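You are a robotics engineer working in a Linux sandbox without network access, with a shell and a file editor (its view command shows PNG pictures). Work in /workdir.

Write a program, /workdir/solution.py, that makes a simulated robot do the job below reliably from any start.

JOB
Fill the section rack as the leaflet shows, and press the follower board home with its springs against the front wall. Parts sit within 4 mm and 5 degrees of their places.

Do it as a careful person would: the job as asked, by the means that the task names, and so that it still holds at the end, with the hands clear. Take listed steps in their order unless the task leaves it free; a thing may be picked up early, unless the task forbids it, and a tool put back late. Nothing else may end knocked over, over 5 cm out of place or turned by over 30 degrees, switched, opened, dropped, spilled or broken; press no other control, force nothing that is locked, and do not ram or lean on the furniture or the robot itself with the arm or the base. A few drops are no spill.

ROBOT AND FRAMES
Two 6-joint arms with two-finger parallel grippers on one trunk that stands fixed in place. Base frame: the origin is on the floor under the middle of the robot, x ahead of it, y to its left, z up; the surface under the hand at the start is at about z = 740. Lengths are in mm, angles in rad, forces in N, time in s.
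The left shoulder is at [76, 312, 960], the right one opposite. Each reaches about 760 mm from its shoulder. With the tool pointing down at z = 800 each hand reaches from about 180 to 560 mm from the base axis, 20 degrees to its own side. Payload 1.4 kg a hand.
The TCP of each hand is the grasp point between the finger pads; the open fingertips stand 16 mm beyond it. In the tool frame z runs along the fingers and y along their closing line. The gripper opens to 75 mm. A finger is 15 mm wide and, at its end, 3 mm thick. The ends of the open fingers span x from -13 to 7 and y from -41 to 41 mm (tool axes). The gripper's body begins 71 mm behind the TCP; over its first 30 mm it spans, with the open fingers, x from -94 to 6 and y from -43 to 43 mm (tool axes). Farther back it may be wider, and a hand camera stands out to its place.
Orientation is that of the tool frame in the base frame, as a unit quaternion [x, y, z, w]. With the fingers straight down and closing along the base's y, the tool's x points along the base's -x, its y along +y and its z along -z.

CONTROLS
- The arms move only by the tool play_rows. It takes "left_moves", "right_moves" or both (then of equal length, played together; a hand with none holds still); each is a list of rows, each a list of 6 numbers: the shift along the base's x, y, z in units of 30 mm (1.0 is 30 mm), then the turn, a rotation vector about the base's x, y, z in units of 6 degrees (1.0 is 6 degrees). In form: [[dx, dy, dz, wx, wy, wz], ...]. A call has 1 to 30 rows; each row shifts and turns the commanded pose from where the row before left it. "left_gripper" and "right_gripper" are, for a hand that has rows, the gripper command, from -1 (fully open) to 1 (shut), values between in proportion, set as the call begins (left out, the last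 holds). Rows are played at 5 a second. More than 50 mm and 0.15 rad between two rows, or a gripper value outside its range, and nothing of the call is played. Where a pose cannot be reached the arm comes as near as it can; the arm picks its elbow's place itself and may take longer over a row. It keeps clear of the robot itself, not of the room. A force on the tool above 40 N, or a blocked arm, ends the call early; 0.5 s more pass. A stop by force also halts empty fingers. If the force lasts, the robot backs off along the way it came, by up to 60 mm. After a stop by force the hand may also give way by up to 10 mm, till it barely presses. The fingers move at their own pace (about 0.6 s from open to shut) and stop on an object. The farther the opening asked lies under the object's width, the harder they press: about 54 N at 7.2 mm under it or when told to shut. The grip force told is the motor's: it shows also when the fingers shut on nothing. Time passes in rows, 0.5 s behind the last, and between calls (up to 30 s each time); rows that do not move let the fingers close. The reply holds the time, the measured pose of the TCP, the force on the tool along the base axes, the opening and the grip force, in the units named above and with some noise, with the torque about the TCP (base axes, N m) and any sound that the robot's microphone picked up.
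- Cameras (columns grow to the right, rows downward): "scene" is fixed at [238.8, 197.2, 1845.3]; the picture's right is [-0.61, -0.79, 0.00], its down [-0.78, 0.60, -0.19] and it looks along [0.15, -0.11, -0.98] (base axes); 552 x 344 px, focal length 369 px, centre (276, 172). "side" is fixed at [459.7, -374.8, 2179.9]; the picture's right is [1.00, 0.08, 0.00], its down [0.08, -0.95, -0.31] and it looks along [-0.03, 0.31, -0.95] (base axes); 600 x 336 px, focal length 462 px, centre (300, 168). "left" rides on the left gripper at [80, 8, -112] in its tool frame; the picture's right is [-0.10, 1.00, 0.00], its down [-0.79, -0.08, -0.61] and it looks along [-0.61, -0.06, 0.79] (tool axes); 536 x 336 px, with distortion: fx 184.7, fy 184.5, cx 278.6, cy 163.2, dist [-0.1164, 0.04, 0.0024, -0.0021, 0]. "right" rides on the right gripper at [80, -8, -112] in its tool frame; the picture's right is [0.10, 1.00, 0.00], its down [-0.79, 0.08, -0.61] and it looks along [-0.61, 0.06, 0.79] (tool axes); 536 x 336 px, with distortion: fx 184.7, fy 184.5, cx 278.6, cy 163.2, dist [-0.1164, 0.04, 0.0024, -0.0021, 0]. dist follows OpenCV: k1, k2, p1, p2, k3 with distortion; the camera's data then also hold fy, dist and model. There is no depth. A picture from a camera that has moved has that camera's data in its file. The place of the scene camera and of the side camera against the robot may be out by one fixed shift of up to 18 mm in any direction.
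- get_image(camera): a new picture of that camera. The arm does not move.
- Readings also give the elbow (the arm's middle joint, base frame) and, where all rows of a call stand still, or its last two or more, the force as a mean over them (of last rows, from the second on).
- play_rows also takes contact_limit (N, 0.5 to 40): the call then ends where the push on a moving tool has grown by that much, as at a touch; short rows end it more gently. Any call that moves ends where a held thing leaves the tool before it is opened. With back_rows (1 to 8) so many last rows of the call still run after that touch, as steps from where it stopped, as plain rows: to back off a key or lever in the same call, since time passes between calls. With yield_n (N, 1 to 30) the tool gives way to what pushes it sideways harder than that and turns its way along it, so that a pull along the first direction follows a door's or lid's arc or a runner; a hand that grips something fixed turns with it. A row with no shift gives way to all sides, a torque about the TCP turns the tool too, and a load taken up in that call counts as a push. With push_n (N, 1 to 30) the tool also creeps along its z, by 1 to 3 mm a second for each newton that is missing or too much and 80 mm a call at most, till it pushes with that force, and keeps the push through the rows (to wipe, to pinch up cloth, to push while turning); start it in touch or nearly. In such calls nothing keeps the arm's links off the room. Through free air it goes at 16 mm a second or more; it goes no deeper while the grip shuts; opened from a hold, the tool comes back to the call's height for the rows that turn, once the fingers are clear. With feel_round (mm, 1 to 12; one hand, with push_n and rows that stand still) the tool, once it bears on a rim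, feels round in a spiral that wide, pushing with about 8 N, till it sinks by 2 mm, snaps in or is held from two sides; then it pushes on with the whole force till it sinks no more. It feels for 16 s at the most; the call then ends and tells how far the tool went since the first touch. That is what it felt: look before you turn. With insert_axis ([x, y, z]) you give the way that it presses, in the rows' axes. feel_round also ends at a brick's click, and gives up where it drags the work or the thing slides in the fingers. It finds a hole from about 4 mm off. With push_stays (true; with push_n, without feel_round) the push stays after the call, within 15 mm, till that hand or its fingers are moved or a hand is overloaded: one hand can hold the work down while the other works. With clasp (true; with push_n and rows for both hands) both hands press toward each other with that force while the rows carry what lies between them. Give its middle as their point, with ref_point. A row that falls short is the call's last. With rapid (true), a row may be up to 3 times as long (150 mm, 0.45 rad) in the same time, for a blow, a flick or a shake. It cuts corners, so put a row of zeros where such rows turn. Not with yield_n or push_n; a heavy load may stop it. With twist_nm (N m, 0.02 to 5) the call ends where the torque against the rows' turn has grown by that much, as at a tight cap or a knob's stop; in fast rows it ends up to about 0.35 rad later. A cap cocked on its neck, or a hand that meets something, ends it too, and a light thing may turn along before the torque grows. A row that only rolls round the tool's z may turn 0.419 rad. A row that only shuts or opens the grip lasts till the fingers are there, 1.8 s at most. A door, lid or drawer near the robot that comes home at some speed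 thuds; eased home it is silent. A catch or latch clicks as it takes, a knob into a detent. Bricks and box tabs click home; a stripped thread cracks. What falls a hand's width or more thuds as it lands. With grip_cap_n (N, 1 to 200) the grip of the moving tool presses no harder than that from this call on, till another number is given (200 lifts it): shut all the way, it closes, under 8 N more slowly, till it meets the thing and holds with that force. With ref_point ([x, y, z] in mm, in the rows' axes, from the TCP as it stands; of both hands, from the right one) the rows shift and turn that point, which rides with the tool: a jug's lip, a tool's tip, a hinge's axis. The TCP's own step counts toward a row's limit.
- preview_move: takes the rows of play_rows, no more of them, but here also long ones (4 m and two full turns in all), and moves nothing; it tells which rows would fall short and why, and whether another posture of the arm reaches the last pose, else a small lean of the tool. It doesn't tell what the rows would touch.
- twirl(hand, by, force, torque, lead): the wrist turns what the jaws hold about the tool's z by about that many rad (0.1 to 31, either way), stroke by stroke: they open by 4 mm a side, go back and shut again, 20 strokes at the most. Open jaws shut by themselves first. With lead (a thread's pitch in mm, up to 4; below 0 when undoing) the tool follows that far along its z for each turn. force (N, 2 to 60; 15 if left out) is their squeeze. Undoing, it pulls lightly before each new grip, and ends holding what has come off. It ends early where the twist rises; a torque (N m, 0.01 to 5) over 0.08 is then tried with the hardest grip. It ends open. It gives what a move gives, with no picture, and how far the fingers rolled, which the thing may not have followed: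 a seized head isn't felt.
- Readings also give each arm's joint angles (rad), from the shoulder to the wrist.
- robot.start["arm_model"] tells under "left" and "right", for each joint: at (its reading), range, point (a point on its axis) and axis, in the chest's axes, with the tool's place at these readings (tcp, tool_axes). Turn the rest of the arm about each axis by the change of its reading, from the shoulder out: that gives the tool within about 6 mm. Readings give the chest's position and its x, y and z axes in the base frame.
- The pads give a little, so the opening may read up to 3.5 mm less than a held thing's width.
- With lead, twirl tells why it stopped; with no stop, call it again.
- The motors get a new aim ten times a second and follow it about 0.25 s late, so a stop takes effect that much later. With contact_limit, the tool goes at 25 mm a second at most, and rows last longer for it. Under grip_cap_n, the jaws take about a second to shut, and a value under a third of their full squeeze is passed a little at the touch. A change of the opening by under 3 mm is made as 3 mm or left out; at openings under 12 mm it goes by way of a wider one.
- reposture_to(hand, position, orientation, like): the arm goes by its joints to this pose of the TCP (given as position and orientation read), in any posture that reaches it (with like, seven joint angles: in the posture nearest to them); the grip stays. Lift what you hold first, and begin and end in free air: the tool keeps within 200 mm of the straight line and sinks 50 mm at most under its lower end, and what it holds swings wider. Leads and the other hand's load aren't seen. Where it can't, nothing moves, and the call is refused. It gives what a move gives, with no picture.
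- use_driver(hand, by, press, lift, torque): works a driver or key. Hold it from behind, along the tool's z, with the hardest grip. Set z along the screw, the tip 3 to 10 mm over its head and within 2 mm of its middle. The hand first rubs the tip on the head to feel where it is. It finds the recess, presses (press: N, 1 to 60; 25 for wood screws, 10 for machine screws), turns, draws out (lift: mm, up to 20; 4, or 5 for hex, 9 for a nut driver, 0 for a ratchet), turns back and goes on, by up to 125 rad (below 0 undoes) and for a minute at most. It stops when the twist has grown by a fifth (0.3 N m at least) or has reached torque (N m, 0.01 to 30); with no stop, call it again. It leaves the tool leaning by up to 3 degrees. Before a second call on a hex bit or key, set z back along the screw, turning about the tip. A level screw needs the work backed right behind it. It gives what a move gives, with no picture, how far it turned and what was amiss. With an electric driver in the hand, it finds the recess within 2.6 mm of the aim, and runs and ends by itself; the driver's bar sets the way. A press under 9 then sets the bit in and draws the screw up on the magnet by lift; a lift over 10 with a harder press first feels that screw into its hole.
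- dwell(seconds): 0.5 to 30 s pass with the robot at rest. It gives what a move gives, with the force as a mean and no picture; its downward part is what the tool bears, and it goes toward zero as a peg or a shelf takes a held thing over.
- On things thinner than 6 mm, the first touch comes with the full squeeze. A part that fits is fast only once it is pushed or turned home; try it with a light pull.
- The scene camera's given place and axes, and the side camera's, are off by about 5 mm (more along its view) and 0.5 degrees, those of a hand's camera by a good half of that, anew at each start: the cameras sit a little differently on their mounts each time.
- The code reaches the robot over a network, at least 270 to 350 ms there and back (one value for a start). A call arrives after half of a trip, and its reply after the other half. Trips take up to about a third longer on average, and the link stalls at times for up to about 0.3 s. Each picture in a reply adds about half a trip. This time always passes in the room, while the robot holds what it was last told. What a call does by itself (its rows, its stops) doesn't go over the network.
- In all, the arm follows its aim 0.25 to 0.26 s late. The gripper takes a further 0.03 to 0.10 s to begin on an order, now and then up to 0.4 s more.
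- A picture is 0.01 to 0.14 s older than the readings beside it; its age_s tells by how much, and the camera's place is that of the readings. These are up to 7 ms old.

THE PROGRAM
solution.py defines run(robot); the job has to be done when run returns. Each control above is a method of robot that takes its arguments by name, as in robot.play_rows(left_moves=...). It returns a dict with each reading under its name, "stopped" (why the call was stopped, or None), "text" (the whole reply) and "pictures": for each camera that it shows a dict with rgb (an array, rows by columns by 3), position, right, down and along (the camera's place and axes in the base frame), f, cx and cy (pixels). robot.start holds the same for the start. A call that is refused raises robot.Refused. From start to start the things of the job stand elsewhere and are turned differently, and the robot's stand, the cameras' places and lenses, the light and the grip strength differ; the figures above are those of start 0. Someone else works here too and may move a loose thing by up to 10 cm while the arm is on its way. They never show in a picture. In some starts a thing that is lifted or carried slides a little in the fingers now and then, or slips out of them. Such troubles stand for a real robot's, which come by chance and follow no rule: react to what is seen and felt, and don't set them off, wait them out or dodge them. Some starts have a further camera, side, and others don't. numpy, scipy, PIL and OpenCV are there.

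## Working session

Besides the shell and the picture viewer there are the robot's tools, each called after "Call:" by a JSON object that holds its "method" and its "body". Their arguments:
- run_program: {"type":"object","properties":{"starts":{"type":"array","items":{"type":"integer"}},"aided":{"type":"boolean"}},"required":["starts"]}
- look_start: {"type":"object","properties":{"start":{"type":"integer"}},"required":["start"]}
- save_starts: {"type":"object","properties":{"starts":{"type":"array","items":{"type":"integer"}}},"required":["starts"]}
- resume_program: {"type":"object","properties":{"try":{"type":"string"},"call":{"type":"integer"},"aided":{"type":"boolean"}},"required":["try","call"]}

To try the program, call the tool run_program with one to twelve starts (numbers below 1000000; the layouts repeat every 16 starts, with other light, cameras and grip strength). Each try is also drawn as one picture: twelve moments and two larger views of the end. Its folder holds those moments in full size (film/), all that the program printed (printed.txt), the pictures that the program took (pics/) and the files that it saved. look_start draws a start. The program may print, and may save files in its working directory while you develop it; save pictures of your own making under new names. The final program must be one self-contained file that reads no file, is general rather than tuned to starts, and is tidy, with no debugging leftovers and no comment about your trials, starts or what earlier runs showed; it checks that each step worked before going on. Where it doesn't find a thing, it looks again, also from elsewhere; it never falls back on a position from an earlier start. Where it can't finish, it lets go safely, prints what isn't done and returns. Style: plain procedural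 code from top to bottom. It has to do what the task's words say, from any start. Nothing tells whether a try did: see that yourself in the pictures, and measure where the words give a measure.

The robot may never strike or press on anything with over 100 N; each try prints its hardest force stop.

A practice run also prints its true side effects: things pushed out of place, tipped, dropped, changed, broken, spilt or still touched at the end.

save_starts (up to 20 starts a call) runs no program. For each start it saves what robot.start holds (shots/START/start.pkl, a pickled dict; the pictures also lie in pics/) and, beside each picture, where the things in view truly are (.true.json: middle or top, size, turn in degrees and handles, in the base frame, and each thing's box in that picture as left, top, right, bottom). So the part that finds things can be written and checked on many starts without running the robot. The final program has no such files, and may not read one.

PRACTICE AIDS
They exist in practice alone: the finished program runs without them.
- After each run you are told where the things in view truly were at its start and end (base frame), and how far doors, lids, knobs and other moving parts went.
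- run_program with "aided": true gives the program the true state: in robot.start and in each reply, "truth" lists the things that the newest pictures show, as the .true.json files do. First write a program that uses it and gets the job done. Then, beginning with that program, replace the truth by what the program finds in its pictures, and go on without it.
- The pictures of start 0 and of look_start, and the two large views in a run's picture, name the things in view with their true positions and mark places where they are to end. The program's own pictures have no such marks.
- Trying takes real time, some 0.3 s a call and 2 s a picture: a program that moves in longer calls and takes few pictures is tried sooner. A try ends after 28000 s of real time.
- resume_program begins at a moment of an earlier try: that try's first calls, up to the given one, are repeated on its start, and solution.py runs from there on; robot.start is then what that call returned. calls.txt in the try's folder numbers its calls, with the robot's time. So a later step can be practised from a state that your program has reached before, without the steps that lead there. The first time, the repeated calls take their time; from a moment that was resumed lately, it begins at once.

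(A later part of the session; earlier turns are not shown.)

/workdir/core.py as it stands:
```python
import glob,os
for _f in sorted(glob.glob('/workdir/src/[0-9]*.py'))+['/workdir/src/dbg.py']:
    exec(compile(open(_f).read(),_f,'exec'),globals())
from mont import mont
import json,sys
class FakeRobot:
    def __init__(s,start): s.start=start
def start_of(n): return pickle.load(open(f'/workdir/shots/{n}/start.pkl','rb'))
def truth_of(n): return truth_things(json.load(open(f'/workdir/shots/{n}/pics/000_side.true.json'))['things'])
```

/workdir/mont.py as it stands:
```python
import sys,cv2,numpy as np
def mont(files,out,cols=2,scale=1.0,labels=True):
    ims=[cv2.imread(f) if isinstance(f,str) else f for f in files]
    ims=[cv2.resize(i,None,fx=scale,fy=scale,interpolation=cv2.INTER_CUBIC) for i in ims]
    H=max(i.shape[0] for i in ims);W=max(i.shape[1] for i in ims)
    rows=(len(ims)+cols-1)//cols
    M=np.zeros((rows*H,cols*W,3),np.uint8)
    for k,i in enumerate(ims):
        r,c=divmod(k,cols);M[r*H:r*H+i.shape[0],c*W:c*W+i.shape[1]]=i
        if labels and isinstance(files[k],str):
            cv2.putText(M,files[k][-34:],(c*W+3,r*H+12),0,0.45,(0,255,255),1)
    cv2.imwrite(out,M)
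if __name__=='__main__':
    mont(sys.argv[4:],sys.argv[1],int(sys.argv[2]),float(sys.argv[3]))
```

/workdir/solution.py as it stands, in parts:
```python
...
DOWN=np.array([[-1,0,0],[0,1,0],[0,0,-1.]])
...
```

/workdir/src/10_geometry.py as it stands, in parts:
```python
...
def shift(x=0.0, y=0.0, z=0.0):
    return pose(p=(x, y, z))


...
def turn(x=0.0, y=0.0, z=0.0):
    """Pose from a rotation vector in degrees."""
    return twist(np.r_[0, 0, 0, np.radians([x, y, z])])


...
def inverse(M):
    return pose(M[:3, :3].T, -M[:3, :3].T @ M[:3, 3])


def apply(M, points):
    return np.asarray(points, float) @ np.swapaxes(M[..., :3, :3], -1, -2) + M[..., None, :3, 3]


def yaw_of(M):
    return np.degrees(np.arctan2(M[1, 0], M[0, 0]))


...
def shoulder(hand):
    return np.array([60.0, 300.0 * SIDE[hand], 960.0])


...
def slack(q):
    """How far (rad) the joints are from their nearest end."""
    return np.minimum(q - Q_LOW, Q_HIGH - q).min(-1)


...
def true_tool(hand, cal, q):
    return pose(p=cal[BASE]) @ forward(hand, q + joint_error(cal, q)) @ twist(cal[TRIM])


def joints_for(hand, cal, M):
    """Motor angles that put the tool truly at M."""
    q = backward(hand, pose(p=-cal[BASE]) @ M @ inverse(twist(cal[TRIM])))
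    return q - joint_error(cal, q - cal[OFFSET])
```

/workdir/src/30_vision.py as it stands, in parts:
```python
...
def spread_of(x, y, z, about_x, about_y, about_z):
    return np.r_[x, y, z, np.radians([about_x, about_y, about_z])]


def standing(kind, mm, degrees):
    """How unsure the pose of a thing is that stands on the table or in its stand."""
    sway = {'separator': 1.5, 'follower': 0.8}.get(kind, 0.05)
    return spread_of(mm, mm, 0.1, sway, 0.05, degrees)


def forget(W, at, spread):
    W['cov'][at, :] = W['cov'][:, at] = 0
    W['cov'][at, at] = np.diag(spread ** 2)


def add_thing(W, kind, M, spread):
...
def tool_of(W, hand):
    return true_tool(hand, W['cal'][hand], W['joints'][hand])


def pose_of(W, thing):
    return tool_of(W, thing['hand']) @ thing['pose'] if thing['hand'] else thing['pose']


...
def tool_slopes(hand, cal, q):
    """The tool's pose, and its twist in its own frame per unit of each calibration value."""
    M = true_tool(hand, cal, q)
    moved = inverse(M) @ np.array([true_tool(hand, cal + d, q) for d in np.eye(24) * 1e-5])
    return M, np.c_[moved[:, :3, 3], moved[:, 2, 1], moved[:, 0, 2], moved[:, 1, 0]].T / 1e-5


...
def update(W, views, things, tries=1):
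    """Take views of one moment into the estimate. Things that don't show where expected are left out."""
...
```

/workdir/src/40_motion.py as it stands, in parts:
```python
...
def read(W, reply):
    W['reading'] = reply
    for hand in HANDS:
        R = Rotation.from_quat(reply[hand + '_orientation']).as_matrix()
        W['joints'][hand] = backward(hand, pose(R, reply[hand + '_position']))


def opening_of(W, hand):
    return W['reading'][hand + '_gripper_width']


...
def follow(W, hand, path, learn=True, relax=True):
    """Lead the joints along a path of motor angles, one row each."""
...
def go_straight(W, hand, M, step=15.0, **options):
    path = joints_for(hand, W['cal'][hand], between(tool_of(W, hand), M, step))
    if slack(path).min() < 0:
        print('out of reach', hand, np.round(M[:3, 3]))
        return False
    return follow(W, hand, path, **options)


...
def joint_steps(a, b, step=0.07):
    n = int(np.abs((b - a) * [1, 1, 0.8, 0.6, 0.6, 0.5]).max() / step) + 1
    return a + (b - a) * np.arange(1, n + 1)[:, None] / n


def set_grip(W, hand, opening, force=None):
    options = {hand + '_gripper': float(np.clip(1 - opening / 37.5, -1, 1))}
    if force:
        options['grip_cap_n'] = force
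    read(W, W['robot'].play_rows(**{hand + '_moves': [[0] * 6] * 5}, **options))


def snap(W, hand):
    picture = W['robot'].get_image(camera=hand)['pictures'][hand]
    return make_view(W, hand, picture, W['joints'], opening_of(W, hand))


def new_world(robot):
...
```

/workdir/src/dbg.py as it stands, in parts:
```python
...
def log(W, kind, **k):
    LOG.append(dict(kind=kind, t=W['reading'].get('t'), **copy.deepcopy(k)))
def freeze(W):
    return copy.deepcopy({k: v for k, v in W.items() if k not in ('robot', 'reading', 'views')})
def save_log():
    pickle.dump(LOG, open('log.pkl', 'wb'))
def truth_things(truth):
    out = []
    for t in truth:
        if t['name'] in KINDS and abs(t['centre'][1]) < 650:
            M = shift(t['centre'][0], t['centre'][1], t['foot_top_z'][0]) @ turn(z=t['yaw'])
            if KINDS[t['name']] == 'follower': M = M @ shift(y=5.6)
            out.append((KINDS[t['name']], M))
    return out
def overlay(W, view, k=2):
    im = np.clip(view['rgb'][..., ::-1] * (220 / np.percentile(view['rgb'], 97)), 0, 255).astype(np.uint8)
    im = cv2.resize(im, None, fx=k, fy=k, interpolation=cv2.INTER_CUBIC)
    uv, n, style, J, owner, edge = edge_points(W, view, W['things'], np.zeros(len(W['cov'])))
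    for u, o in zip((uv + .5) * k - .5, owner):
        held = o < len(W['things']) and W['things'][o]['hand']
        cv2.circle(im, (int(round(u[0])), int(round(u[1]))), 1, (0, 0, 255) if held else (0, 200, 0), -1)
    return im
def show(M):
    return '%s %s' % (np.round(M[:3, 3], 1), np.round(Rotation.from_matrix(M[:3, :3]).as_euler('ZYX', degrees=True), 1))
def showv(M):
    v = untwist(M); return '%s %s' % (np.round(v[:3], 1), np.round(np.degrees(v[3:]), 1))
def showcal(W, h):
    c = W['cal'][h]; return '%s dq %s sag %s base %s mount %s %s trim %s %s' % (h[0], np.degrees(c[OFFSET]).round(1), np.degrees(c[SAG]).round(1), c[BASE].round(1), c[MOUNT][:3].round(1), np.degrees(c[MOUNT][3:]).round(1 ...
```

```bash
cd /workdir && ls runs/004_start5/pics runs/006_start4/pics runs/003_start1/pics; python3 - <<'E'
from core import *
for n in range(16):
    print(n)
    for k,M in truth_of(n): print('   ',k,np.round(M[:3,3]),round(yaw_of(M)), end=';')
    print()
E
```

```text
runs/003_start1/pics:
000_left.json
000_left.png
000_right.json
000_right.png
000_scene.json
000_scene.png
000_side.json
000_side.png
003_left.json
003_left.png
006_left.json
006_left.png
008_left.json
008_left.png
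010_left.json
010_left.png
013_left.json
013_left.png
015_left.json
015_left.png
018_left.json
018_left.png
020_left.json
020_left.png
023_left.json
023_left.png
025_left.json
025_left.png
028_right.json
028_right.png
031_right.json
031_right.png
033_right.json
033_right.png
034_side.json
034_side.png
035_scene.json
035_scene.png

runs/004_start5/pics:
000_left.json
000_left.png
000_right.json
000_right.png
000_scene.json
000_scene.png
000_side.json
000_side.png
003_left.json
003_left.png
006_left.json
006_left.png
008_left.json
008_left.png
010_left.json
010_left.png
013_left.json
013_left.png
015_left.json
015_left.png
018_left.json
018_left.png
021_left.json
021_left.png
023_left.json
023_left.png
025_left.json
025_left.png
028_left.json
028_left.png
031_left.json
031_left.png
033_left.json
033_left.png
036_left.json
036_left.png
038_left.json
038_left.png
041_left.json
041_left.png
043_right.json
043_right.png
046_right.json
046_right.png
048_right.json
048_right.png
051_right.json
051_right.png
053_right.json
053_right.png
055_right.json
055_right.png

runs/006_start4/pics:
000_left.json
000_left.png
000_right.json
000_right.png
000_scene.json
000_scene.png
000_side.json
000_side.png
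006_left.json
006_left.png
007_right.json
007_right.png
008_scene.json
008_scene.png
010_left.json
010_left.png
011_scene.json
011_scene.png
013_left.json
013_left.png
014_right.json
014_right.png
015_scene.json
015_scene.png
017_right.json
017_right.png
020_left.json
020_left.png
021_scene.json
021_scene.png
023_scene.json
023_scene.png
025_scene.json
025_scene.png
027_scene.json
027_scene.png
028_left.json
028_left.png
0
    rack [501.  31. 740.] 3;    separator [475. 439. 748.] 0;    separator [475. 406. 748.] 0;    separator [475. 371. 748.] 0;    section [625. 242. 740.] -67;    section [ 648. -176.  740.] -82;    section [508. 280. 740.] -81;    section [ 498. -173.  740.] -80;    section [396. 282. 740.] -97;    section [ 403. -178.  740.] -89;    section [299. 291. 740.] -68;    section [306. -75. 740.] -100;    follower [ 475. -310.  748.] -180;
1
    rack [486.  77. 740.] -90;    separator [475. 489. 748.] 0;    separator [475. 456. 748.] 0;    separator [475. 421. 748.] 0;    section [561. 332. 740.] -93;    section [ 580. -123.  740.] -92;    section [476. 335. 740.] -82;    section [ 487. -129.  740.] -88;    section [398. 310. 740.] -86;    section [ 402. -158.  740.] -102;    section [329. 268. 740.] -91;    section [298. -12. 740.] -75;    follower [ 475. -260.  748.] -180;
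2
    rack [481.  37. 740.] -99;    separator [475. 439. 748.] 0;    separator [475. 406. 748.] 0;    separator [475. 371. 748.] 0;    section [603. 273. 740.] -66;    section [ 621. -177.  740.] -118;    section [497. 266. 740.] -93;    section [ 517. -205.  740.] -86;    section [397. 265. 740.] -80;    section [ 443. -215.  740.] -95;    section [306. 277. 740.] -79;    section [ 303. -190.  740.] -70;    follower [ 475. -310.  748.] -180;
3
    rack [448. -11. 740.] -81;    separator [425. 389. 748.] 0;    separator [425. 356. 748.] 0;    separator [425. 321. 748.] 0;    section [570. 219. 740.] -69;    section [ 578. -240.  740.] -91;    section [429. 204. 740.] -81;    section [ 455. -238.  740.] -77;    section [352. 227. 740.] -92;    section [ 353. -228.  740.] -86;    section [237. 223. 740.] -80;    section [ 254. -197.  740.] 176;    follower [ 425. -360.  748.] -180;
4
    rack [440. 129. 740.] -89;    separator [425. 539. 748.] 0;    separator [425. 506. 748.] 0;    separator [425. 471. 748.] 0;    section [542. 344. 740.] 153;    section [539. -92. 740.] -103;    section [429. 326. 740.] -104;    section [448. -79. 740.] -90;    section [346. 341. 740.] -82;    section [ 349. -112.  740.] 108;    section [240. 387. 740.] -97;    section [240. -99. 740.] -120;    follower [ 425. -210.  748.] -180;
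5
    rack [360.  40. 740.] -90;    separator [375. 439. 748.] 0;    separator [375. 406. 748.] 0;    separator [375. 371. 748.] 0;    section [463. 286. 740.] -93;    section [ 491. -180.  740.] 84;    section [379. 270. 740.] -76;    section [ 394. -193.  740.] -81;    section [292. 239. 740.] -96;    section [ 305. -166.  740.] -90;    section [195. 262. 740.] -81;    section [ 231. -137.  740.] -39;    follower [ 375. -310.  748.] 180;
6
    rack [401. 150. 740.] -86;    separator [425. 539. 748.] 0;    separator [425. 506. 748.] 0;    separator [425. 471. 748.] 0;    section [543. 362. 740.] -117;    section [551. -55. 740.] 156;    section [426. 354. 740.] -92;    section [433. -85. 740.] -86;    section [343. 356. 740.] -84;    section [340. -98. 740.] -83;    section [250. 402. 740.] -91;    section [246. -93. 740.] -95;    follower [ 425. -210.  748.] -180;
7
    rack [451.  54. 740.] -93;    separator [425. 439. 748.] 0;    separator [425. 406. 748.] 0;    separator [425. 371. 748.] 0;    section [500. 265. 740.] -90;    section [ 576. -165.  740.] -76;    section [433. 280. 740.] -91;    section [ 442. -201.  740.] -73;    section [342. 266. 740.] -85;    section [ 347. -158.  740.] -84;    section [233. 233. 740.] -76;    section [232. -74. 740.] -86;    follower [ 425. -310.  748.] -180;
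8
    rack [406. -10. 740.] 169;    separator [425. 389. 748.] 0;    separator [425. 356. 748.] 0;    separator [425. 321. 748.] 0;    section [510. 227. 740.] -92;    section [ 545. -252.  740.] -93;    section [434. 206. 740.] -91;    section [ 470. -265.  740.] -98;    section [360. 224. 740.] -83;    section [ 347. -263.  740.] -85;    section [249. 242. 740.] 25;    section [ 223. -244.  740.] -92;    follower [ 425. -360.  748.] -180;
9
    rack [506.  78. 740.] -96;    separator [475. 489. 748.] 0;    separator [475. 456. 748.] 0;    separator [475. 421. 748.] 0;    section [556. 321. 740.] -88;    section [ 561. -131.  740.] -85;    section [480. 304. 740.] -93;    section [ 480. -126.  740.] -90;    section [404. 326. 740.] -93;    section [ 398. -145.  740.] -94;    section [291. 330. 740.] -118;    section [283. -72. 740.] -108;    follower [ 475. -260.  748.] -180;
10
    rack [441. -26. 740.] -86;    separator [475. 389. 748.] 0;    separator [475. 356. 748.] 0;    separator [475. 321. 748.] 0;    section [564. 188. 740.] -90;    section [ 568. -246.  740.] -94;    section [475. 210. 740.] -87;    section [ 492. -231.  740.] -86;    section [394. 215. 740.] 87;    section [ 402. -255.  740.] -100;    section [310. 223. 740.] -90;    section [ 311. -272.  740.] -94;    follower [ 475. -360.  748.] -180;
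11
    rack [453.  83. 740.] -88;    separator [425. 489. 748.] 0;    separator [425. 456. 748.] 0;    separator [425. 421. 748.] 0;    section [541. 314. 740.] -123;    section [ 595. -128.  740.] -175;    section [442. 322. 740.] -86;    section [ 444. -163.  740.] -58;    section [346. 289. 740.] -86;    section [ 348. -118.  740.] -82;    section [245. 196. 740.] -74;    section [215.  -8. 740.] -90;    follower [ 425. -260.  748.] -180;
12
    rack [495. -64. 740.] -86;    separator [525. 339. 748.] 0;    separator [525. 306. 748.] 0;    separator [525. 271. 748.] 0;    section [624. 190. 740.] -103;    section [ 639. -283.  740.] -81;    section [538. 138. 740.] -77;    section [ 549. -303.  740.] -106;    section [449. 151. 740.] -99;    section [ 447. -270.  740.] -95;    section [333. 171. 740.] -74;    section [ 313. -241.  740.] -86;    follower [ 525. -410.  748.] -180;
13
    rack [431.  11. 740.] -87;    separator [425. 389. 748.] 0;    separator [425. 356. 748.] 0;    separator [425. 321. 748.] 0;    section [521. 237. 740.] -88;    section [ 506. -247.  740.] -99;    section [436. 223. 740.] -97;    section [ 420. -251.  740.] -93;    section [346. 226. 740.] -88;    section [ 334. -218.  740.] -90;    section [268. 237. 740.] -89;    section [ 245. -208.  740.] -82;    follower [ 425. -360.  748.] -180;
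14
    rack [400. -49. 740.] -92;    separator [425. 339. 748.] 0;    separator [425. 306. 748.] 0;    separator [425. 271. 748.] 0;    section [505. 185. 740.] -96;    section [ 517. -300.  740.] -90;    section [429. 167. 740.] -94;    section [ 439. -274.  740.] -79;    section [350. 168. 740.] -82;    section [ 355. -303.  740.] -86;    section [233. 193. 740.] -93;    section [ 241. -267.  740.] -98;    follower [ 425. -410.  748.] -180;
15
    rack [485. 102. 740.] -94;    separator [525. 489. 748.] 0;    separator [525. 456. 748.] 0;    separator [525. 421. 748.] 0;    section [685. 230. 740.] -89;    section [ 675. -135.  740.] -89;    section [539. 304. 740.] -94;    section [ 584. -130.  740.] -87;    section [463. 326. 740.] -86;    section [ 456. -106.  740.] -90;    section [351. 328. 740.] -90;    section [ 360. -145.  740.] -121;    follower [ 525. -260.  748.] -180;
```

View /workdir/v/a.png

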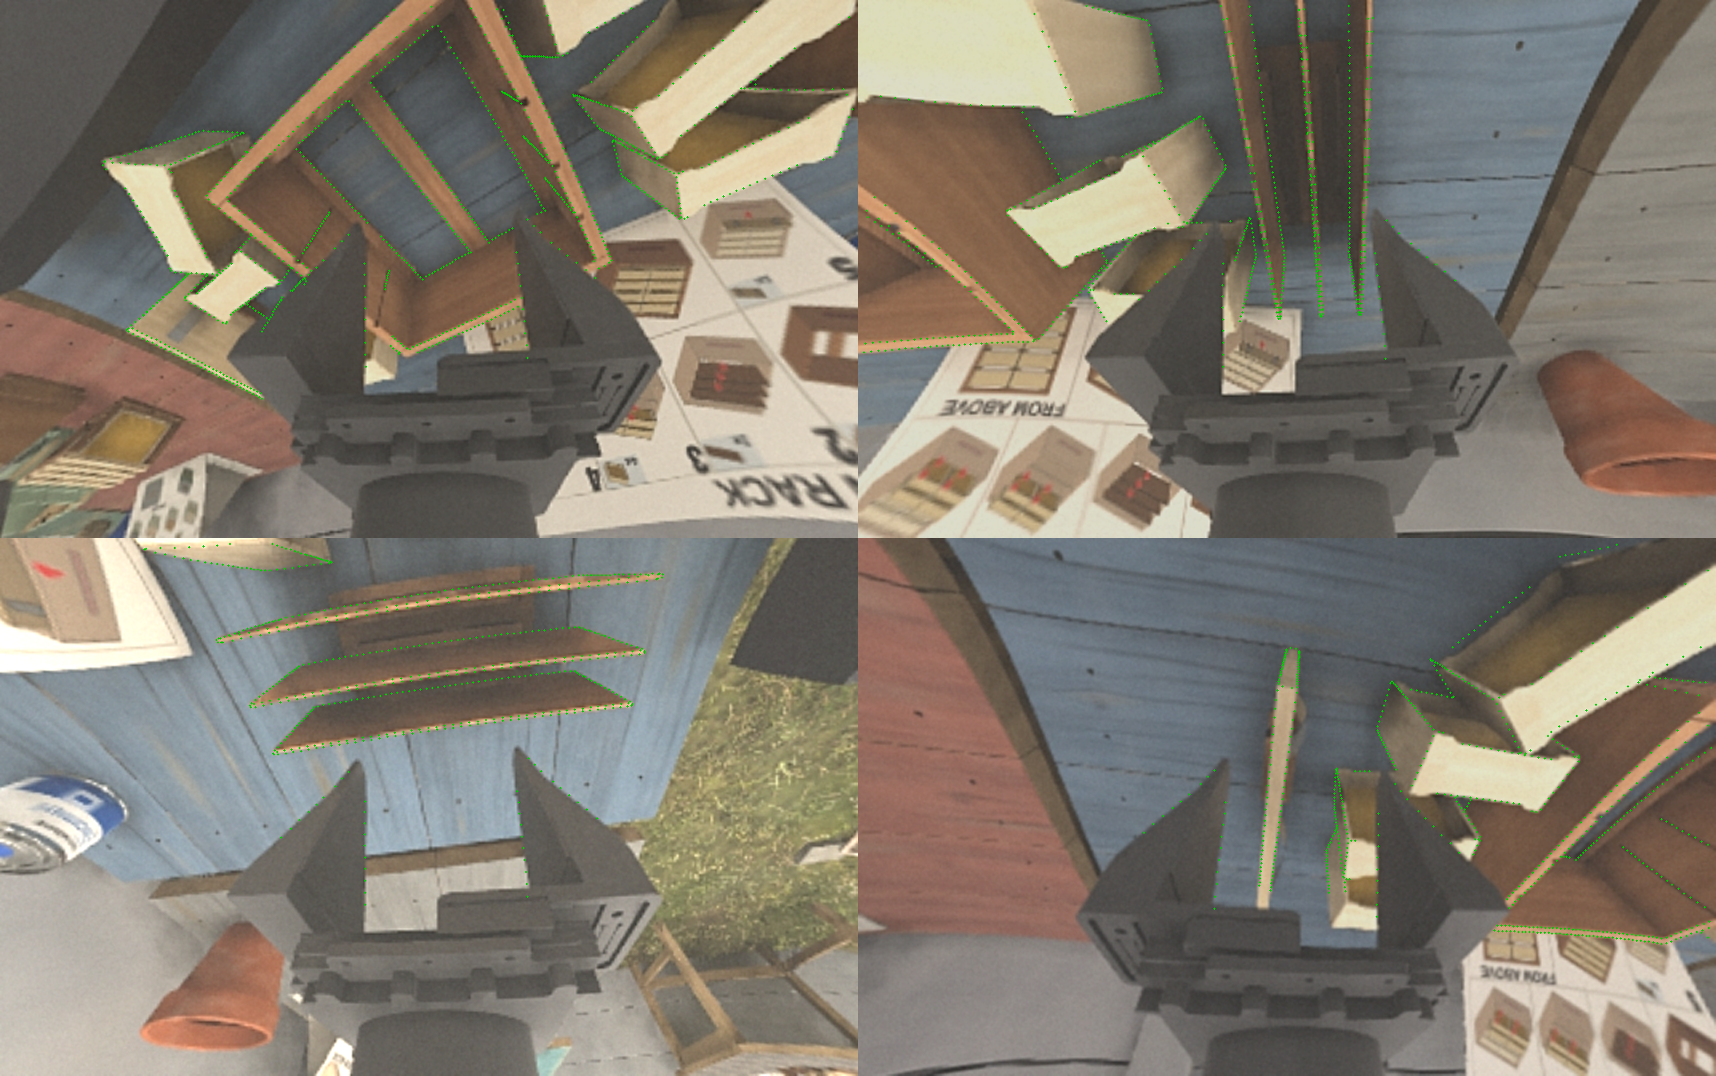

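```bash
cd /workdir && python3 - <<'E'
import json
for n in range(16):
    T=json.load(open(f'shots/{n}/pics/000_side.true.json'))['things']
    print(n,[(t['name'],t['centre'],t.get('size'),t.get('yaw')) for t in T if t['name'] not in('comb section','separator','sprung follower board') and abs(t['centre'][1])<900])
print(json.dumps(json.load(open(f'shots/15/pics/000_side.true.json')))[:1500])
E
python3 mont.py v/a.png 2 1.5 shots/15/pics/000_side.png shots/15/pics/000_scene.png shots/11/pics/000_side.png shots/12/pics/000_side.png
```

```text
0 [('section rack', [501.0, 31.0, 798.0], [242.0, 250.0, 116.0], 3.0)]
1 [('section rack', [486.0, 77.0, 798.0], [242.0, 250.0, 116.0], -90.0)]
2 [('section rack', [481.0, 37.0, 798.0], [242.0, 250.0, 116.0], -99.0)]
3 [('section rack', [448.0, -11.0, 798.0], [242.0, 250.0, 116.0], -81.0)]
4 [('section rack', [440.0, 129.0, 798.0], [242.0, 250.0, 116.0], -89.0)]
5 [('section rack', [360.0, 40.0, 798.0], [242.0, 250.0, 116.0], -90.0), ('leaflet', [641.0, 161.0, 873.0], [420.0, 193.0, 265.0], -98.0)]
6 [('section rack', [401.0, 150.0, 798.0], [242.0, 250.0, 116.0], -86.0)]
7 [('section rack', [451.0, 54.0, 798.0], [242.0, 250.0, 116.0], -93.0)]
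8 [('section rack', [406.0, -10.0, 798.0], [242.0, 250.0, 116.0], 169.0)]
9 [('section rack', [506.0, 78.0, 798.0], [242.0, 250.0, 116.0], -96.0)]
10 [('section rack', [441.0, -26.0, 798.0], [242.0, 250.0, 116.0], -86.0)]
11 [('section rack', [453.0, 83.0, 798.0], [242.0, 250.0, 116.0], -88.0)]
12 [('section rack', [495.0, -64.0, 798.0], [242.0, 250.0, 116.0], -86.0)]
13 [('section rack', [431.0, 11.0, 798.0], [242.0, 250.0, 116.0], -87.0)]
14 [('section rack', [400.0, -49.0, 798.0], [242.0, 250.0, 116.0], -92.0)]
15 [('section rack', [485.0, 102.0, 798.0], [242.0, 250.0, 116.0], -94.0), ('divider', [405.0, -798.0, 800.0], [127.0, 6.0, 104.0], 0.0)]
{"time_s": 0.0, "things": [{"name": "section rack", "centre": [485.0, 102.0, 798.0], "size": [242.0, 250.0, 116.0], "yaw": -94.0, "tilt": 0, "foot_top_z": [740.0, 856.0], "box": [226, 138, 308, 227]}, {"name": "separator", "centre": [525.0, 489.0, 792.0], "size": [226.0, 2.0, 88.0], "yaw": 0.0, "tilt": 1, "foot_top_z": [748.0, 836.0], "box": [140, 146, 150, 222]}, {"name": "separator", "centre": [525.0, 456.0, 792.0], "size": [226.0, 2.0, 88.0], "yaw": 0.0, "tilt": 1, "foot_top_z": [748.0, 836.0], "box": [149, 145, 161, 220]}, {"name": "separator", "centre": [525.0, 421.0, 792.0], "size": [226.0, 2.0, 88.0], "yaw": 0.0, "tilt": 1, "foot_top_z": [748.0, 836.0], "box": [161, 144, 172, 219]}, {"name": "comb section", "centre": [685.0, 230.0, 794.0], "size": [108.0, 48.0, 108.0], "yaw": -89.0, "tilt": 0, "foot_top_z": [740.0, 848.0], "box": [203, 114, 242, 142]}, {"name": "comb section", "centre": [675.0, -135.0, 794.0], "size": [108.0, 48.0, 108.0], "yaw": -89.0, "tilt": 0, "foot_top_z": [740.0, 848.0], "box": [317, 105, 354, 134]}, {"name": "comb section", "centre": [539.0, 304.0, 794.0], "size": [108.0, 48.0, 108.0], "yaw": -94.0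, "tilt": 0, "foot_top_z": [740.0, 848.0], "box": [182, 161, 223, 185]}, {"name": "comb section", "centre": [584.0, -130.0, 794.0], "size": [108.0, 48.0, 108.0], "yaw": -87.0, "tilt": 0, "foot_top_z": [740.0, 848.0], "box": [318, 132, 356, 160]}, {"name": "comb section", "centre": [463.0, 326.0, 794.0], "size": [108.0, 48.0, 108.0], "yaw": -86.0, "tilt
```

View /workdir/v/a.png

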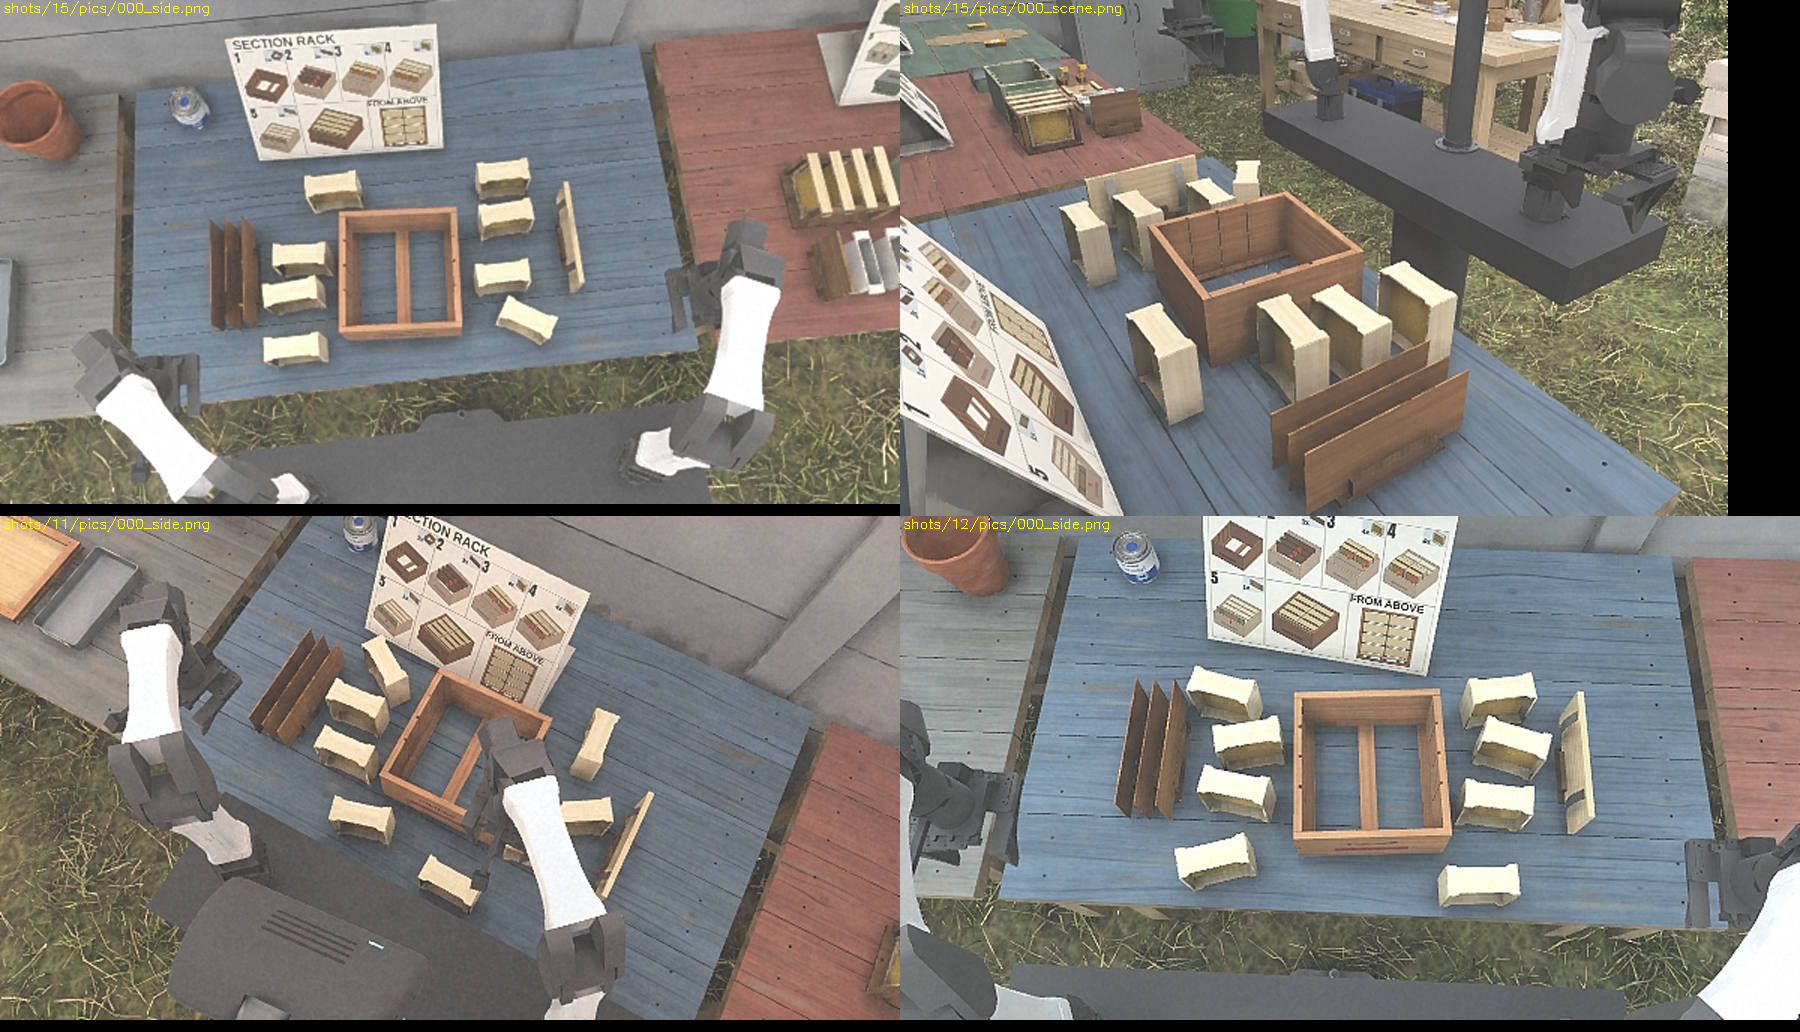

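```bash
cd /workdir && cat > src/50_paths.py <<'E'


# ---------------------------------------------------------------- ways through the air

CEILING = TABLE + RACK_HEIGHT
MARGIN = np.radians(2.5)


def grid(x0, x1, y0, y1, z0, z1, step=20.0):
    axes = [np.linspace(a, b, int((b - a) / step) + 2) for a, b in ((x0, x1), (y0, y1), (z0, z1))]
    return np.stack(np.meshgrid(*axes), -1).reshape(-1, 3)


BODY = np.r_[grid(-94, 8, -46, 46, -101, -62), grid(60, 102, -28, 28, -133, -89), grid(-80, -8, -36, 36, -200, -125, 40)]


def hand_points(opening):
    z = np.linspace(16, -62, 27)
    thick, back = (np.interp(-z, -FINGER[:, 0], FINGER[:, k]) for k in (1, 2))
    return np.concatenate([BODY] + [np.c_[7 + (back - 7) * u, side * (opening / 2 + thick * v), z]
                                    for side in (-1, 1) for u, v in ((0, 0), (0, 1), (0.5, 0.5), (1, 0))])


def thing_points(kind):
    (x, y), h = HALF[kind], HEIGHT[kind]
    return grid(-x, x, -y, y, 0, h, 15.0)


def held_by(W, hand):
    return next((t for t in W['things'] if t['hand'] == hand), None)


def carried_points(W, hand):
    thing = held_by(W, hand)
    load = [apply(thing['pose'], thing_points(thing['kind']))] if thing else []
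    return np.concatenate([hand_points(opening_of(W, hand))] + load)


def raised(W, hand, q, points, height):
    """The same arm with its shoulder raised until all points are above a height."""
    q = q.copy()
    for _ in range(8):
        short = height - apply(true_tool(hand, W['cal'][hand], q), points)[..., 2].min(-1)
        q[..., 1] -= np.maximum(short, 0) / 500
    return q


def way_up(W, hand, points, height):
    """Motor angles that lift the lowest point straight up, leaning outward where the wrist needs it."""
    M = tool_of(W, hand)
    low = apply(M, points)
    low = low[low[:, 2] < low[:, 2].min() + 8].mean(0)
    out = np.r_[low[:2] - shoulder(hand)[:2], 0]
    axis = np.cross(out / np.linalg.norm(out), [0, 0, 1])
    path, lean = [], 0.0
    while apply(M, points)[:, 2].min() < height:
        up = 12.0 * (len(path) + 1)
        for lean in np.arange(lean, 40):
            M = shift(*low + [0, 0, up]) @ turn(*axis * lean) @ shift(*-low) @ tool_of(W, hand)
            q = joints_for(hand, W['cal'][hand], M)
            if slack(q) > min(MARGIN, slack(W['joints'][hand])):
                break
        else:
            break
        path.append(q)
    return path


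def travel(W, hand, M):
    """Take the hand, with what it holds, over everything on the table to M."""
    points, goal = carried_points(W, hand), joints_for(hand, W['cal'][hand], M)
    if slack(goal) < 0:
        return False
    path = way_up(W, hand, points, CEILING + 12)
    start = path[-1] if path else W['joints'][hand]
    over = raised(W, hand, np.r_[[start], joint_steps(start, goal)], points, CEILING + 32)
    path = path + list(joint_steps(start, over[0], 0.04)) + list(over) + [over[-1]] + list(joint_steps(over[-1], goal, 0.025))
    return follow(W, hand, np.array(path), learn=False)


def grasp_pose(kind, flip, lean, tilt, along=0.0):
    """The tool in a thing's frame when it pinches its top edge.

    It leans about the closing line and tilts about the thing's length."""
    if kind == 'section':
        depth = 8 + NOTCH * abs(np.sin(np.radians(tilt)))
    else:
        depth = 20
    return shift(along, 0, HEIGHT[kind] - 1.5) @ turn(x=tilt) @ turn(y=lean) @ turn(z=180 * flip) @ DOWN @ shift(z=depth - 16)
E
cat > build.sh <<'E'
#!/bin/bash
# dev build: sources + helpers + the given run file
cat /workdir/src/[0-8]*.py /workdir/src/dbg.py "$@" > /workdir/solution.py
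python3 -m py_compile /workdir/solution.py
E
chmod +x build.sh; mkdir -p ex
cat >> src/dbg.py <<'E'
def truth_now(W, cam='side'):
    r = W['robot'].get_image(camera=cam)
    return r.get('truth') or []
def near_truth(T, p):
    t = min(T, key=lambda t: np.linalg.norm(np.subtract(t['centre'], p)))
    return '%s c %s yaw %s tilt %s z %s' % (t['name'], t['centre'], t['yaw'], t.get('tilt'), t.get('foot_top_z'))
def centre_of(W, t): return apply(pose_of(W, t), [[0, 0, HEIGHT[t['kind']] / 2]])[0]
NPIC = [0]
def dlook(W, hand, tries=1, tag='', things=None):
    v = snap(W, hand); before = freeze(W)
    update(W, [v], things or W['things'], tries)
    NPIC[0] += 1
    log(W, 'look', view={k: x for k, x in v.items() if k != 'image'}, before=before, tag=tag, n=NPIC[0])
    cv2.imwrite('ov_%03d.jpg' % NPIC[0], overlay(W, v))
    print('look', NPIC[0], tag, showcal(W, hand), ' '.join('%d' % (100 * t['seen'][1]) if t['seen'][0] >= 15 else '-' for t in W['things']))
    return v
E
cat > ex/e1.py <<'E'

def take_hold(W, hand, t):
    M, S = tool_slopes(hand, W['cal'][hand], W['joints'][hand])
    t['pose'] = inverse(M) @ t['pose']; t['hand'] = hand
    forget(W, t['at'], spread_of(2, 1.5, 2, 3, 3, 2))
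def let_go(W, hand, t):
    t['pose'] = pose_of(W, t); t['hand'] = None
    M = t['pose']; t['pose'] = shift(M[0, 3], M[1, 3], FOOT[t['kind']]) @ turn(z=yaw_of(M))
    forget(W, t['at'], standing(t['kind'], 3, 2))
def run(robot):
    W = new_world(robot)
    for k, M in truth_things(robot.start['truth']): add_thing(W, k, M, standing(k, 0.5, 0.5))
    try:
        h = 'left'
        for i, (p, yaw, lean) in enumerate([((330, 330, 960), 0, 15), ((380, 150, 950), -30, 15), ((380, 230, 940), -90, 0), ((380, 230, 940), 60, 0), ((400, 300, 920), 0, 0)]):
            out = np.arctan2(p[1] - 300, p[0] - 60)
            M = shift(*p) @ turn(z=np.degrees(out)) @ turn(y=-lean) @ turn(z=yaw - np.degrees(out)) @ DOWN
            print(travel(W, h, M), showv(inverse(M) @ tool_of(W, h)))
            dlook(W, h, 10 if i == 0 else 1)
        t = min((t for t in W['things'] if t['kind'] == 'section'), key=lambda t: np.linalg.norm(t['pose'][:2, 3] - [436, 223]))
        for tilt in (0, 15, 25, 35):
            print('--- tilt', tilt)
            best = max([grasp_pose('section', f, 0, s * tilt) for f in (0, 1) for s in (-1, 1)], key=lambda G: slack(joints_for(h, W['cal'][h], shift(z=30) @ t['pose'] @ G)) + (t['pose'] @ G)[0, 2])
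            set_grip(W, h, 60)
            travel(W, h, t['pose'] @ best @ shift(z=-45))
            dlook(W, h)
            for k in range(4):
                M = t['pose'] @ best @ shift(z=-30)
                go_straight(W, h, M); print('  err', showv(inverse(M) @ tool_of(W, h)))
            dlook(W, h)
            M = t['pose'] @ best
            for k in range(2):
                go_straight(W, h, M); print('  err', showv(inverse(M) @ tool_of(W, h)))
            dlook(W, h)
            print('  before', near_truth(truth_now(W), centre_of(W, t)))
            set_grip(W, h, 0)
            print('  grip', opening_of(W, h), W['reading'][h + '_grasp_force'], showv(inverse(M) @ tool_of(W, h)))
            print('  gripped', near_truth(truth_now(W), centre_of(W, t)))
            take_hold(W, h, t); G0 = t['pose'].copy()
            go_straight(W, h, shift(z=30) @ M)
            dlook(W, h, 3); print('  in hand', showv(inverse(G0) @ t['pose']), opening_of(W, h))
            print('  lifted', near_truth(truth_now(W), centre_of(W, t)), show(pose_of(W, t)))
            read(W, robot.dwell(seconds=20))
            dlook(W, h, 3); print('  in hand', showv(inverse(G0) @ t['pose']), opening_of(W, h))
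            print('  later', near_truth(truth_now(W), centre_of(W, t)), show(pose_of(W, t)))
            P = pose_of(W, t)
            go_straight(W, h, shift(P[0, 3], P[1, 3], TABLE) @ turn(z=yaw_of(P)) @ inverse(t['pose']))
            set_grip(W, h, 60); let_go(W, h, t)
            go_straight(W, h, tool_of(W, h) @ shift(z=-45))
            dlook(W, h, 3)
            print('  down', near_truth(truth_now(W), centre_of(W, t)), show(pose_of(W, t)))
    finally:
        save_log()
E
./build.sh ex/e1.py
```

```text
(no output)
```

Call:
{"method": "run_program", "body": {"starts": [13], "aided": true}}

```text
start 13: the program ran to its end; ended at 255 s after 111 calls; force stops 0; side effects: none; picture: runs/007_start13/film.png
truly, at the start (base frame, mm): section rack middle [431.0, 11.0, 798.0], turned -87.0 degrees; separator middle [425.0, 389.0, 792.0], turned 0.0 degrees; separator middle [425.0, 356.0, 792.0], turned 0.0 degrees; separator middle [425.0, 321.0, 792.0], turned 0.0 degrees; comb section middle [521.0, 237.0, 794.0], turned -88.0 degrees; comb section middle [506.0, -247.0, 794.0], turned -99.0 degrees; comb section middle [436.0, 223.0, 794.0], turned -97.0 degrees; comb section middle [420.0, -251.0, 794.0], turned -93.0 degrees; comb section middle [346.0, 226.0, 794.0], turned -88.0 degrees; comb section middle [334.0, -218.0, 794.0], turned -90.0 degrees; comb section middle [268.0, 237.0, 794.0], turned -89.0 degrees; comb section middle [245.0, -208.0, 794.0], turned -82.0 degrees; sprung follower board middle [425.0, -354.0, 802.0], turned -180.0 degrees
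truly, at the end (base frame, mm): section rack middle [431.0, 11.0, 798.0], turned -87.0 degrees; separator middle [425.0, 389.0, 792.0], turned 0.0 degrees; separator middle [425.0, 356.0, 792.0], turned 0.0 degrees; separator middle [425.0, 321.0, 792.0], turned 0.0 degrees; comb section middle [521.0, 237.0, 794.0], turned -88.0 degrees; comb section middle [506.0, -247.0, 794.0], turned -99.0 degrees; comb section middle [409.0, 216.0, 764.0], turned -74.0 degrees; comb section middle [420.0, -251.0, 794.0], turned -93.0 degrees; comb section middle [309.0, 183.0, 794.0], turned -90.0 degrees; comb section middle [334.0, -218.0, 794.0], turned -90.0 degrees; comb section middle [264.0, 237.0, 794.0], turned -90.0 degrees; comb section middle [245.0, -208.0, 794.0], turned -82.0 degrees; sprung follower board middle [425.0, -354.0, 802.0], turned -180.0 degrees; leaflet middle [722.0, 0.0, 873.0], turned -102.0 degrees
. 0. 0.] 2.1
  later comb section c [401.0, 219.0, 836.0] yaw -98.0 tilt 64 z [789.0, 883.0] [431.9 222.  770. ] [-96.6  -0.6  -0.1]
look 23  l dq [ 1.2  0.5 -0.   2.   1.9  0.6] sag [-0.7 -0.4 -0. ] base [ 8.6  1.5 -0.5] mount [ 1.6 -0.1 -2.2] [-0.3 -0.2 -0.1] trim [ 0.1 -0.3  0.2] [0.1 0.2 0.2] 65 - - 72 65 - 8 - 5 - 41 - -
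  down comb section c [409.0, 216.0, 764.0] yaw -74.0 tilt 90 z [740.0, 788.0] [431.5 223.3 740. ] [-96.6   0.    0. ]
--- tilt 35
look 24  l dq [ 1.2  0.5 -0.1  2.1  1.9  0.6] sag [-0.7 -0.4 -0. ] base [ 8.6  1.5 -0.7] mount [ 1.6 -0.1 -2.2] [-0.3 -0.2 -0.1] trim [-0.3  0.3  0.6] [-0.1  0.2  0.2] 70 - - 79 62 - 7 - 5 - 33 - -
  err [ 0.7 -2.5  0.9] [0.5 0.2 0.4]
  err [-1.6  2.7  0.3] [-0.4 -0.2  0.3]
  err [-0.5  2.5  0.3] [-0.4 -0.1 -0.2]
  err [-0.3  0.6  0.3] [ 0. -0. -0.]
look 25  l dq [ 1.1  0.5 -0.1  2.1  1.9  0.6] sag [-0.7 -0.4 -0. ] base [ 8.5  1.4 -0.9] mount [ 1.6 -0.1 -2.2] [-0.3 -0.2 -0.1] trim [-0.2  0.1  0.3] [-0.1  0.1  0.2] 59 - - 81 60 - 8 - 1 - 25 - -
  err [ 0.1 -0.3 -0.2] [ 0.   0.1 -0.2]
  err [-0.  -0.1 -0.2] [-0.  -0.   0.1]
look 26  l dq [ 1.1  0.5 -0.   2.1  1.9  0.6] sag [-0.7 -0.4 -0. ] base [ 8.6  1.3 -0.6] mount [ 1.6 -0.1 -2.2] [-0.3 -0.2 -0.1] trim [ 0.6  0.3 -0.3] [ 0.1  0.1 -0.1] 64 - - 76 70 - 5 - 1 - 20 - -
  before comb section c [409.0, 216.0, 764.0] yaw -74.0 tilt 90 z [740.0, 788.0]
  grip 0.0 46.1 [ 0.7  0.3 -1. ] [ 0.2 -0.  -0.2]
  gripped comb section c [409.0, 216.0, 764.0] yaw -74.0 tilt 90 z [740.0, 788.0]
look 27  l dq [1.1 0.5 0.  2.  1.9 0.5] sag [-0.7 -0.4 -0. ] base [ 8.6  1.2 -0.5] mount [ 1.6 -0.1 -2.1] [-0.3 -0.2 -0.1] trim [ 0.7 -0.1 -0.2] [0.1 0.2 0. ] 65 - - 82 71 - 28 - 8 - 21 - -
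  in hand [0. 0. 0.] [0. 0. 0.] 0.0
  lifted comb section c [409.0, 216.0, 764.0] yaw -74.0 tilt 90 z [740.0, 788.0] [435.  222.3 772.6] [-97.1   0.1   0.9]
look 28  l dq [1.1 0.5 0.  2.  1.9 0.5] sag [-0.7 -0.4  0. ] base [ 8.6  1.1 -0.4] mount [ 1.7 -0.2 -2.1] [-0.3 -0.2 -0.1] trim [0.5 0.2 0. ] [0.1 0.1 0. ] 67 - - 82 72 - 8 - 8 - 21 - -
  in hand [0. 0. 0.] [0. 0. 0.] 0.0
  later comb section c [409.0, 216.0, 764.0] yaw -74.0 tilt 90 z [740.0, 788.0] [434.8 222.2 772.4] [-97.1   0.1   0.8]
look 29  l dq [1.1 0.4 0.  2.1 1.9 0.5] sag [-0.7 -0.4 -0. ] base [ 8.6  1.  -0.5] mount [ 1.6 -0.2 -2.1] [-0.3 -0.2 -0.1] trim [-0.3  0.   0.4] [-0.1  0.1  0.2] 62 - - 73 56 - 8 - 4 - 30 - -
  down comb section c [409.0, 216.0, 764.0] yaw -74.0 tilt 90 z [740.0, 788.0] [434.9 222.5 740. ] [-96.9   0.    0. ]
```

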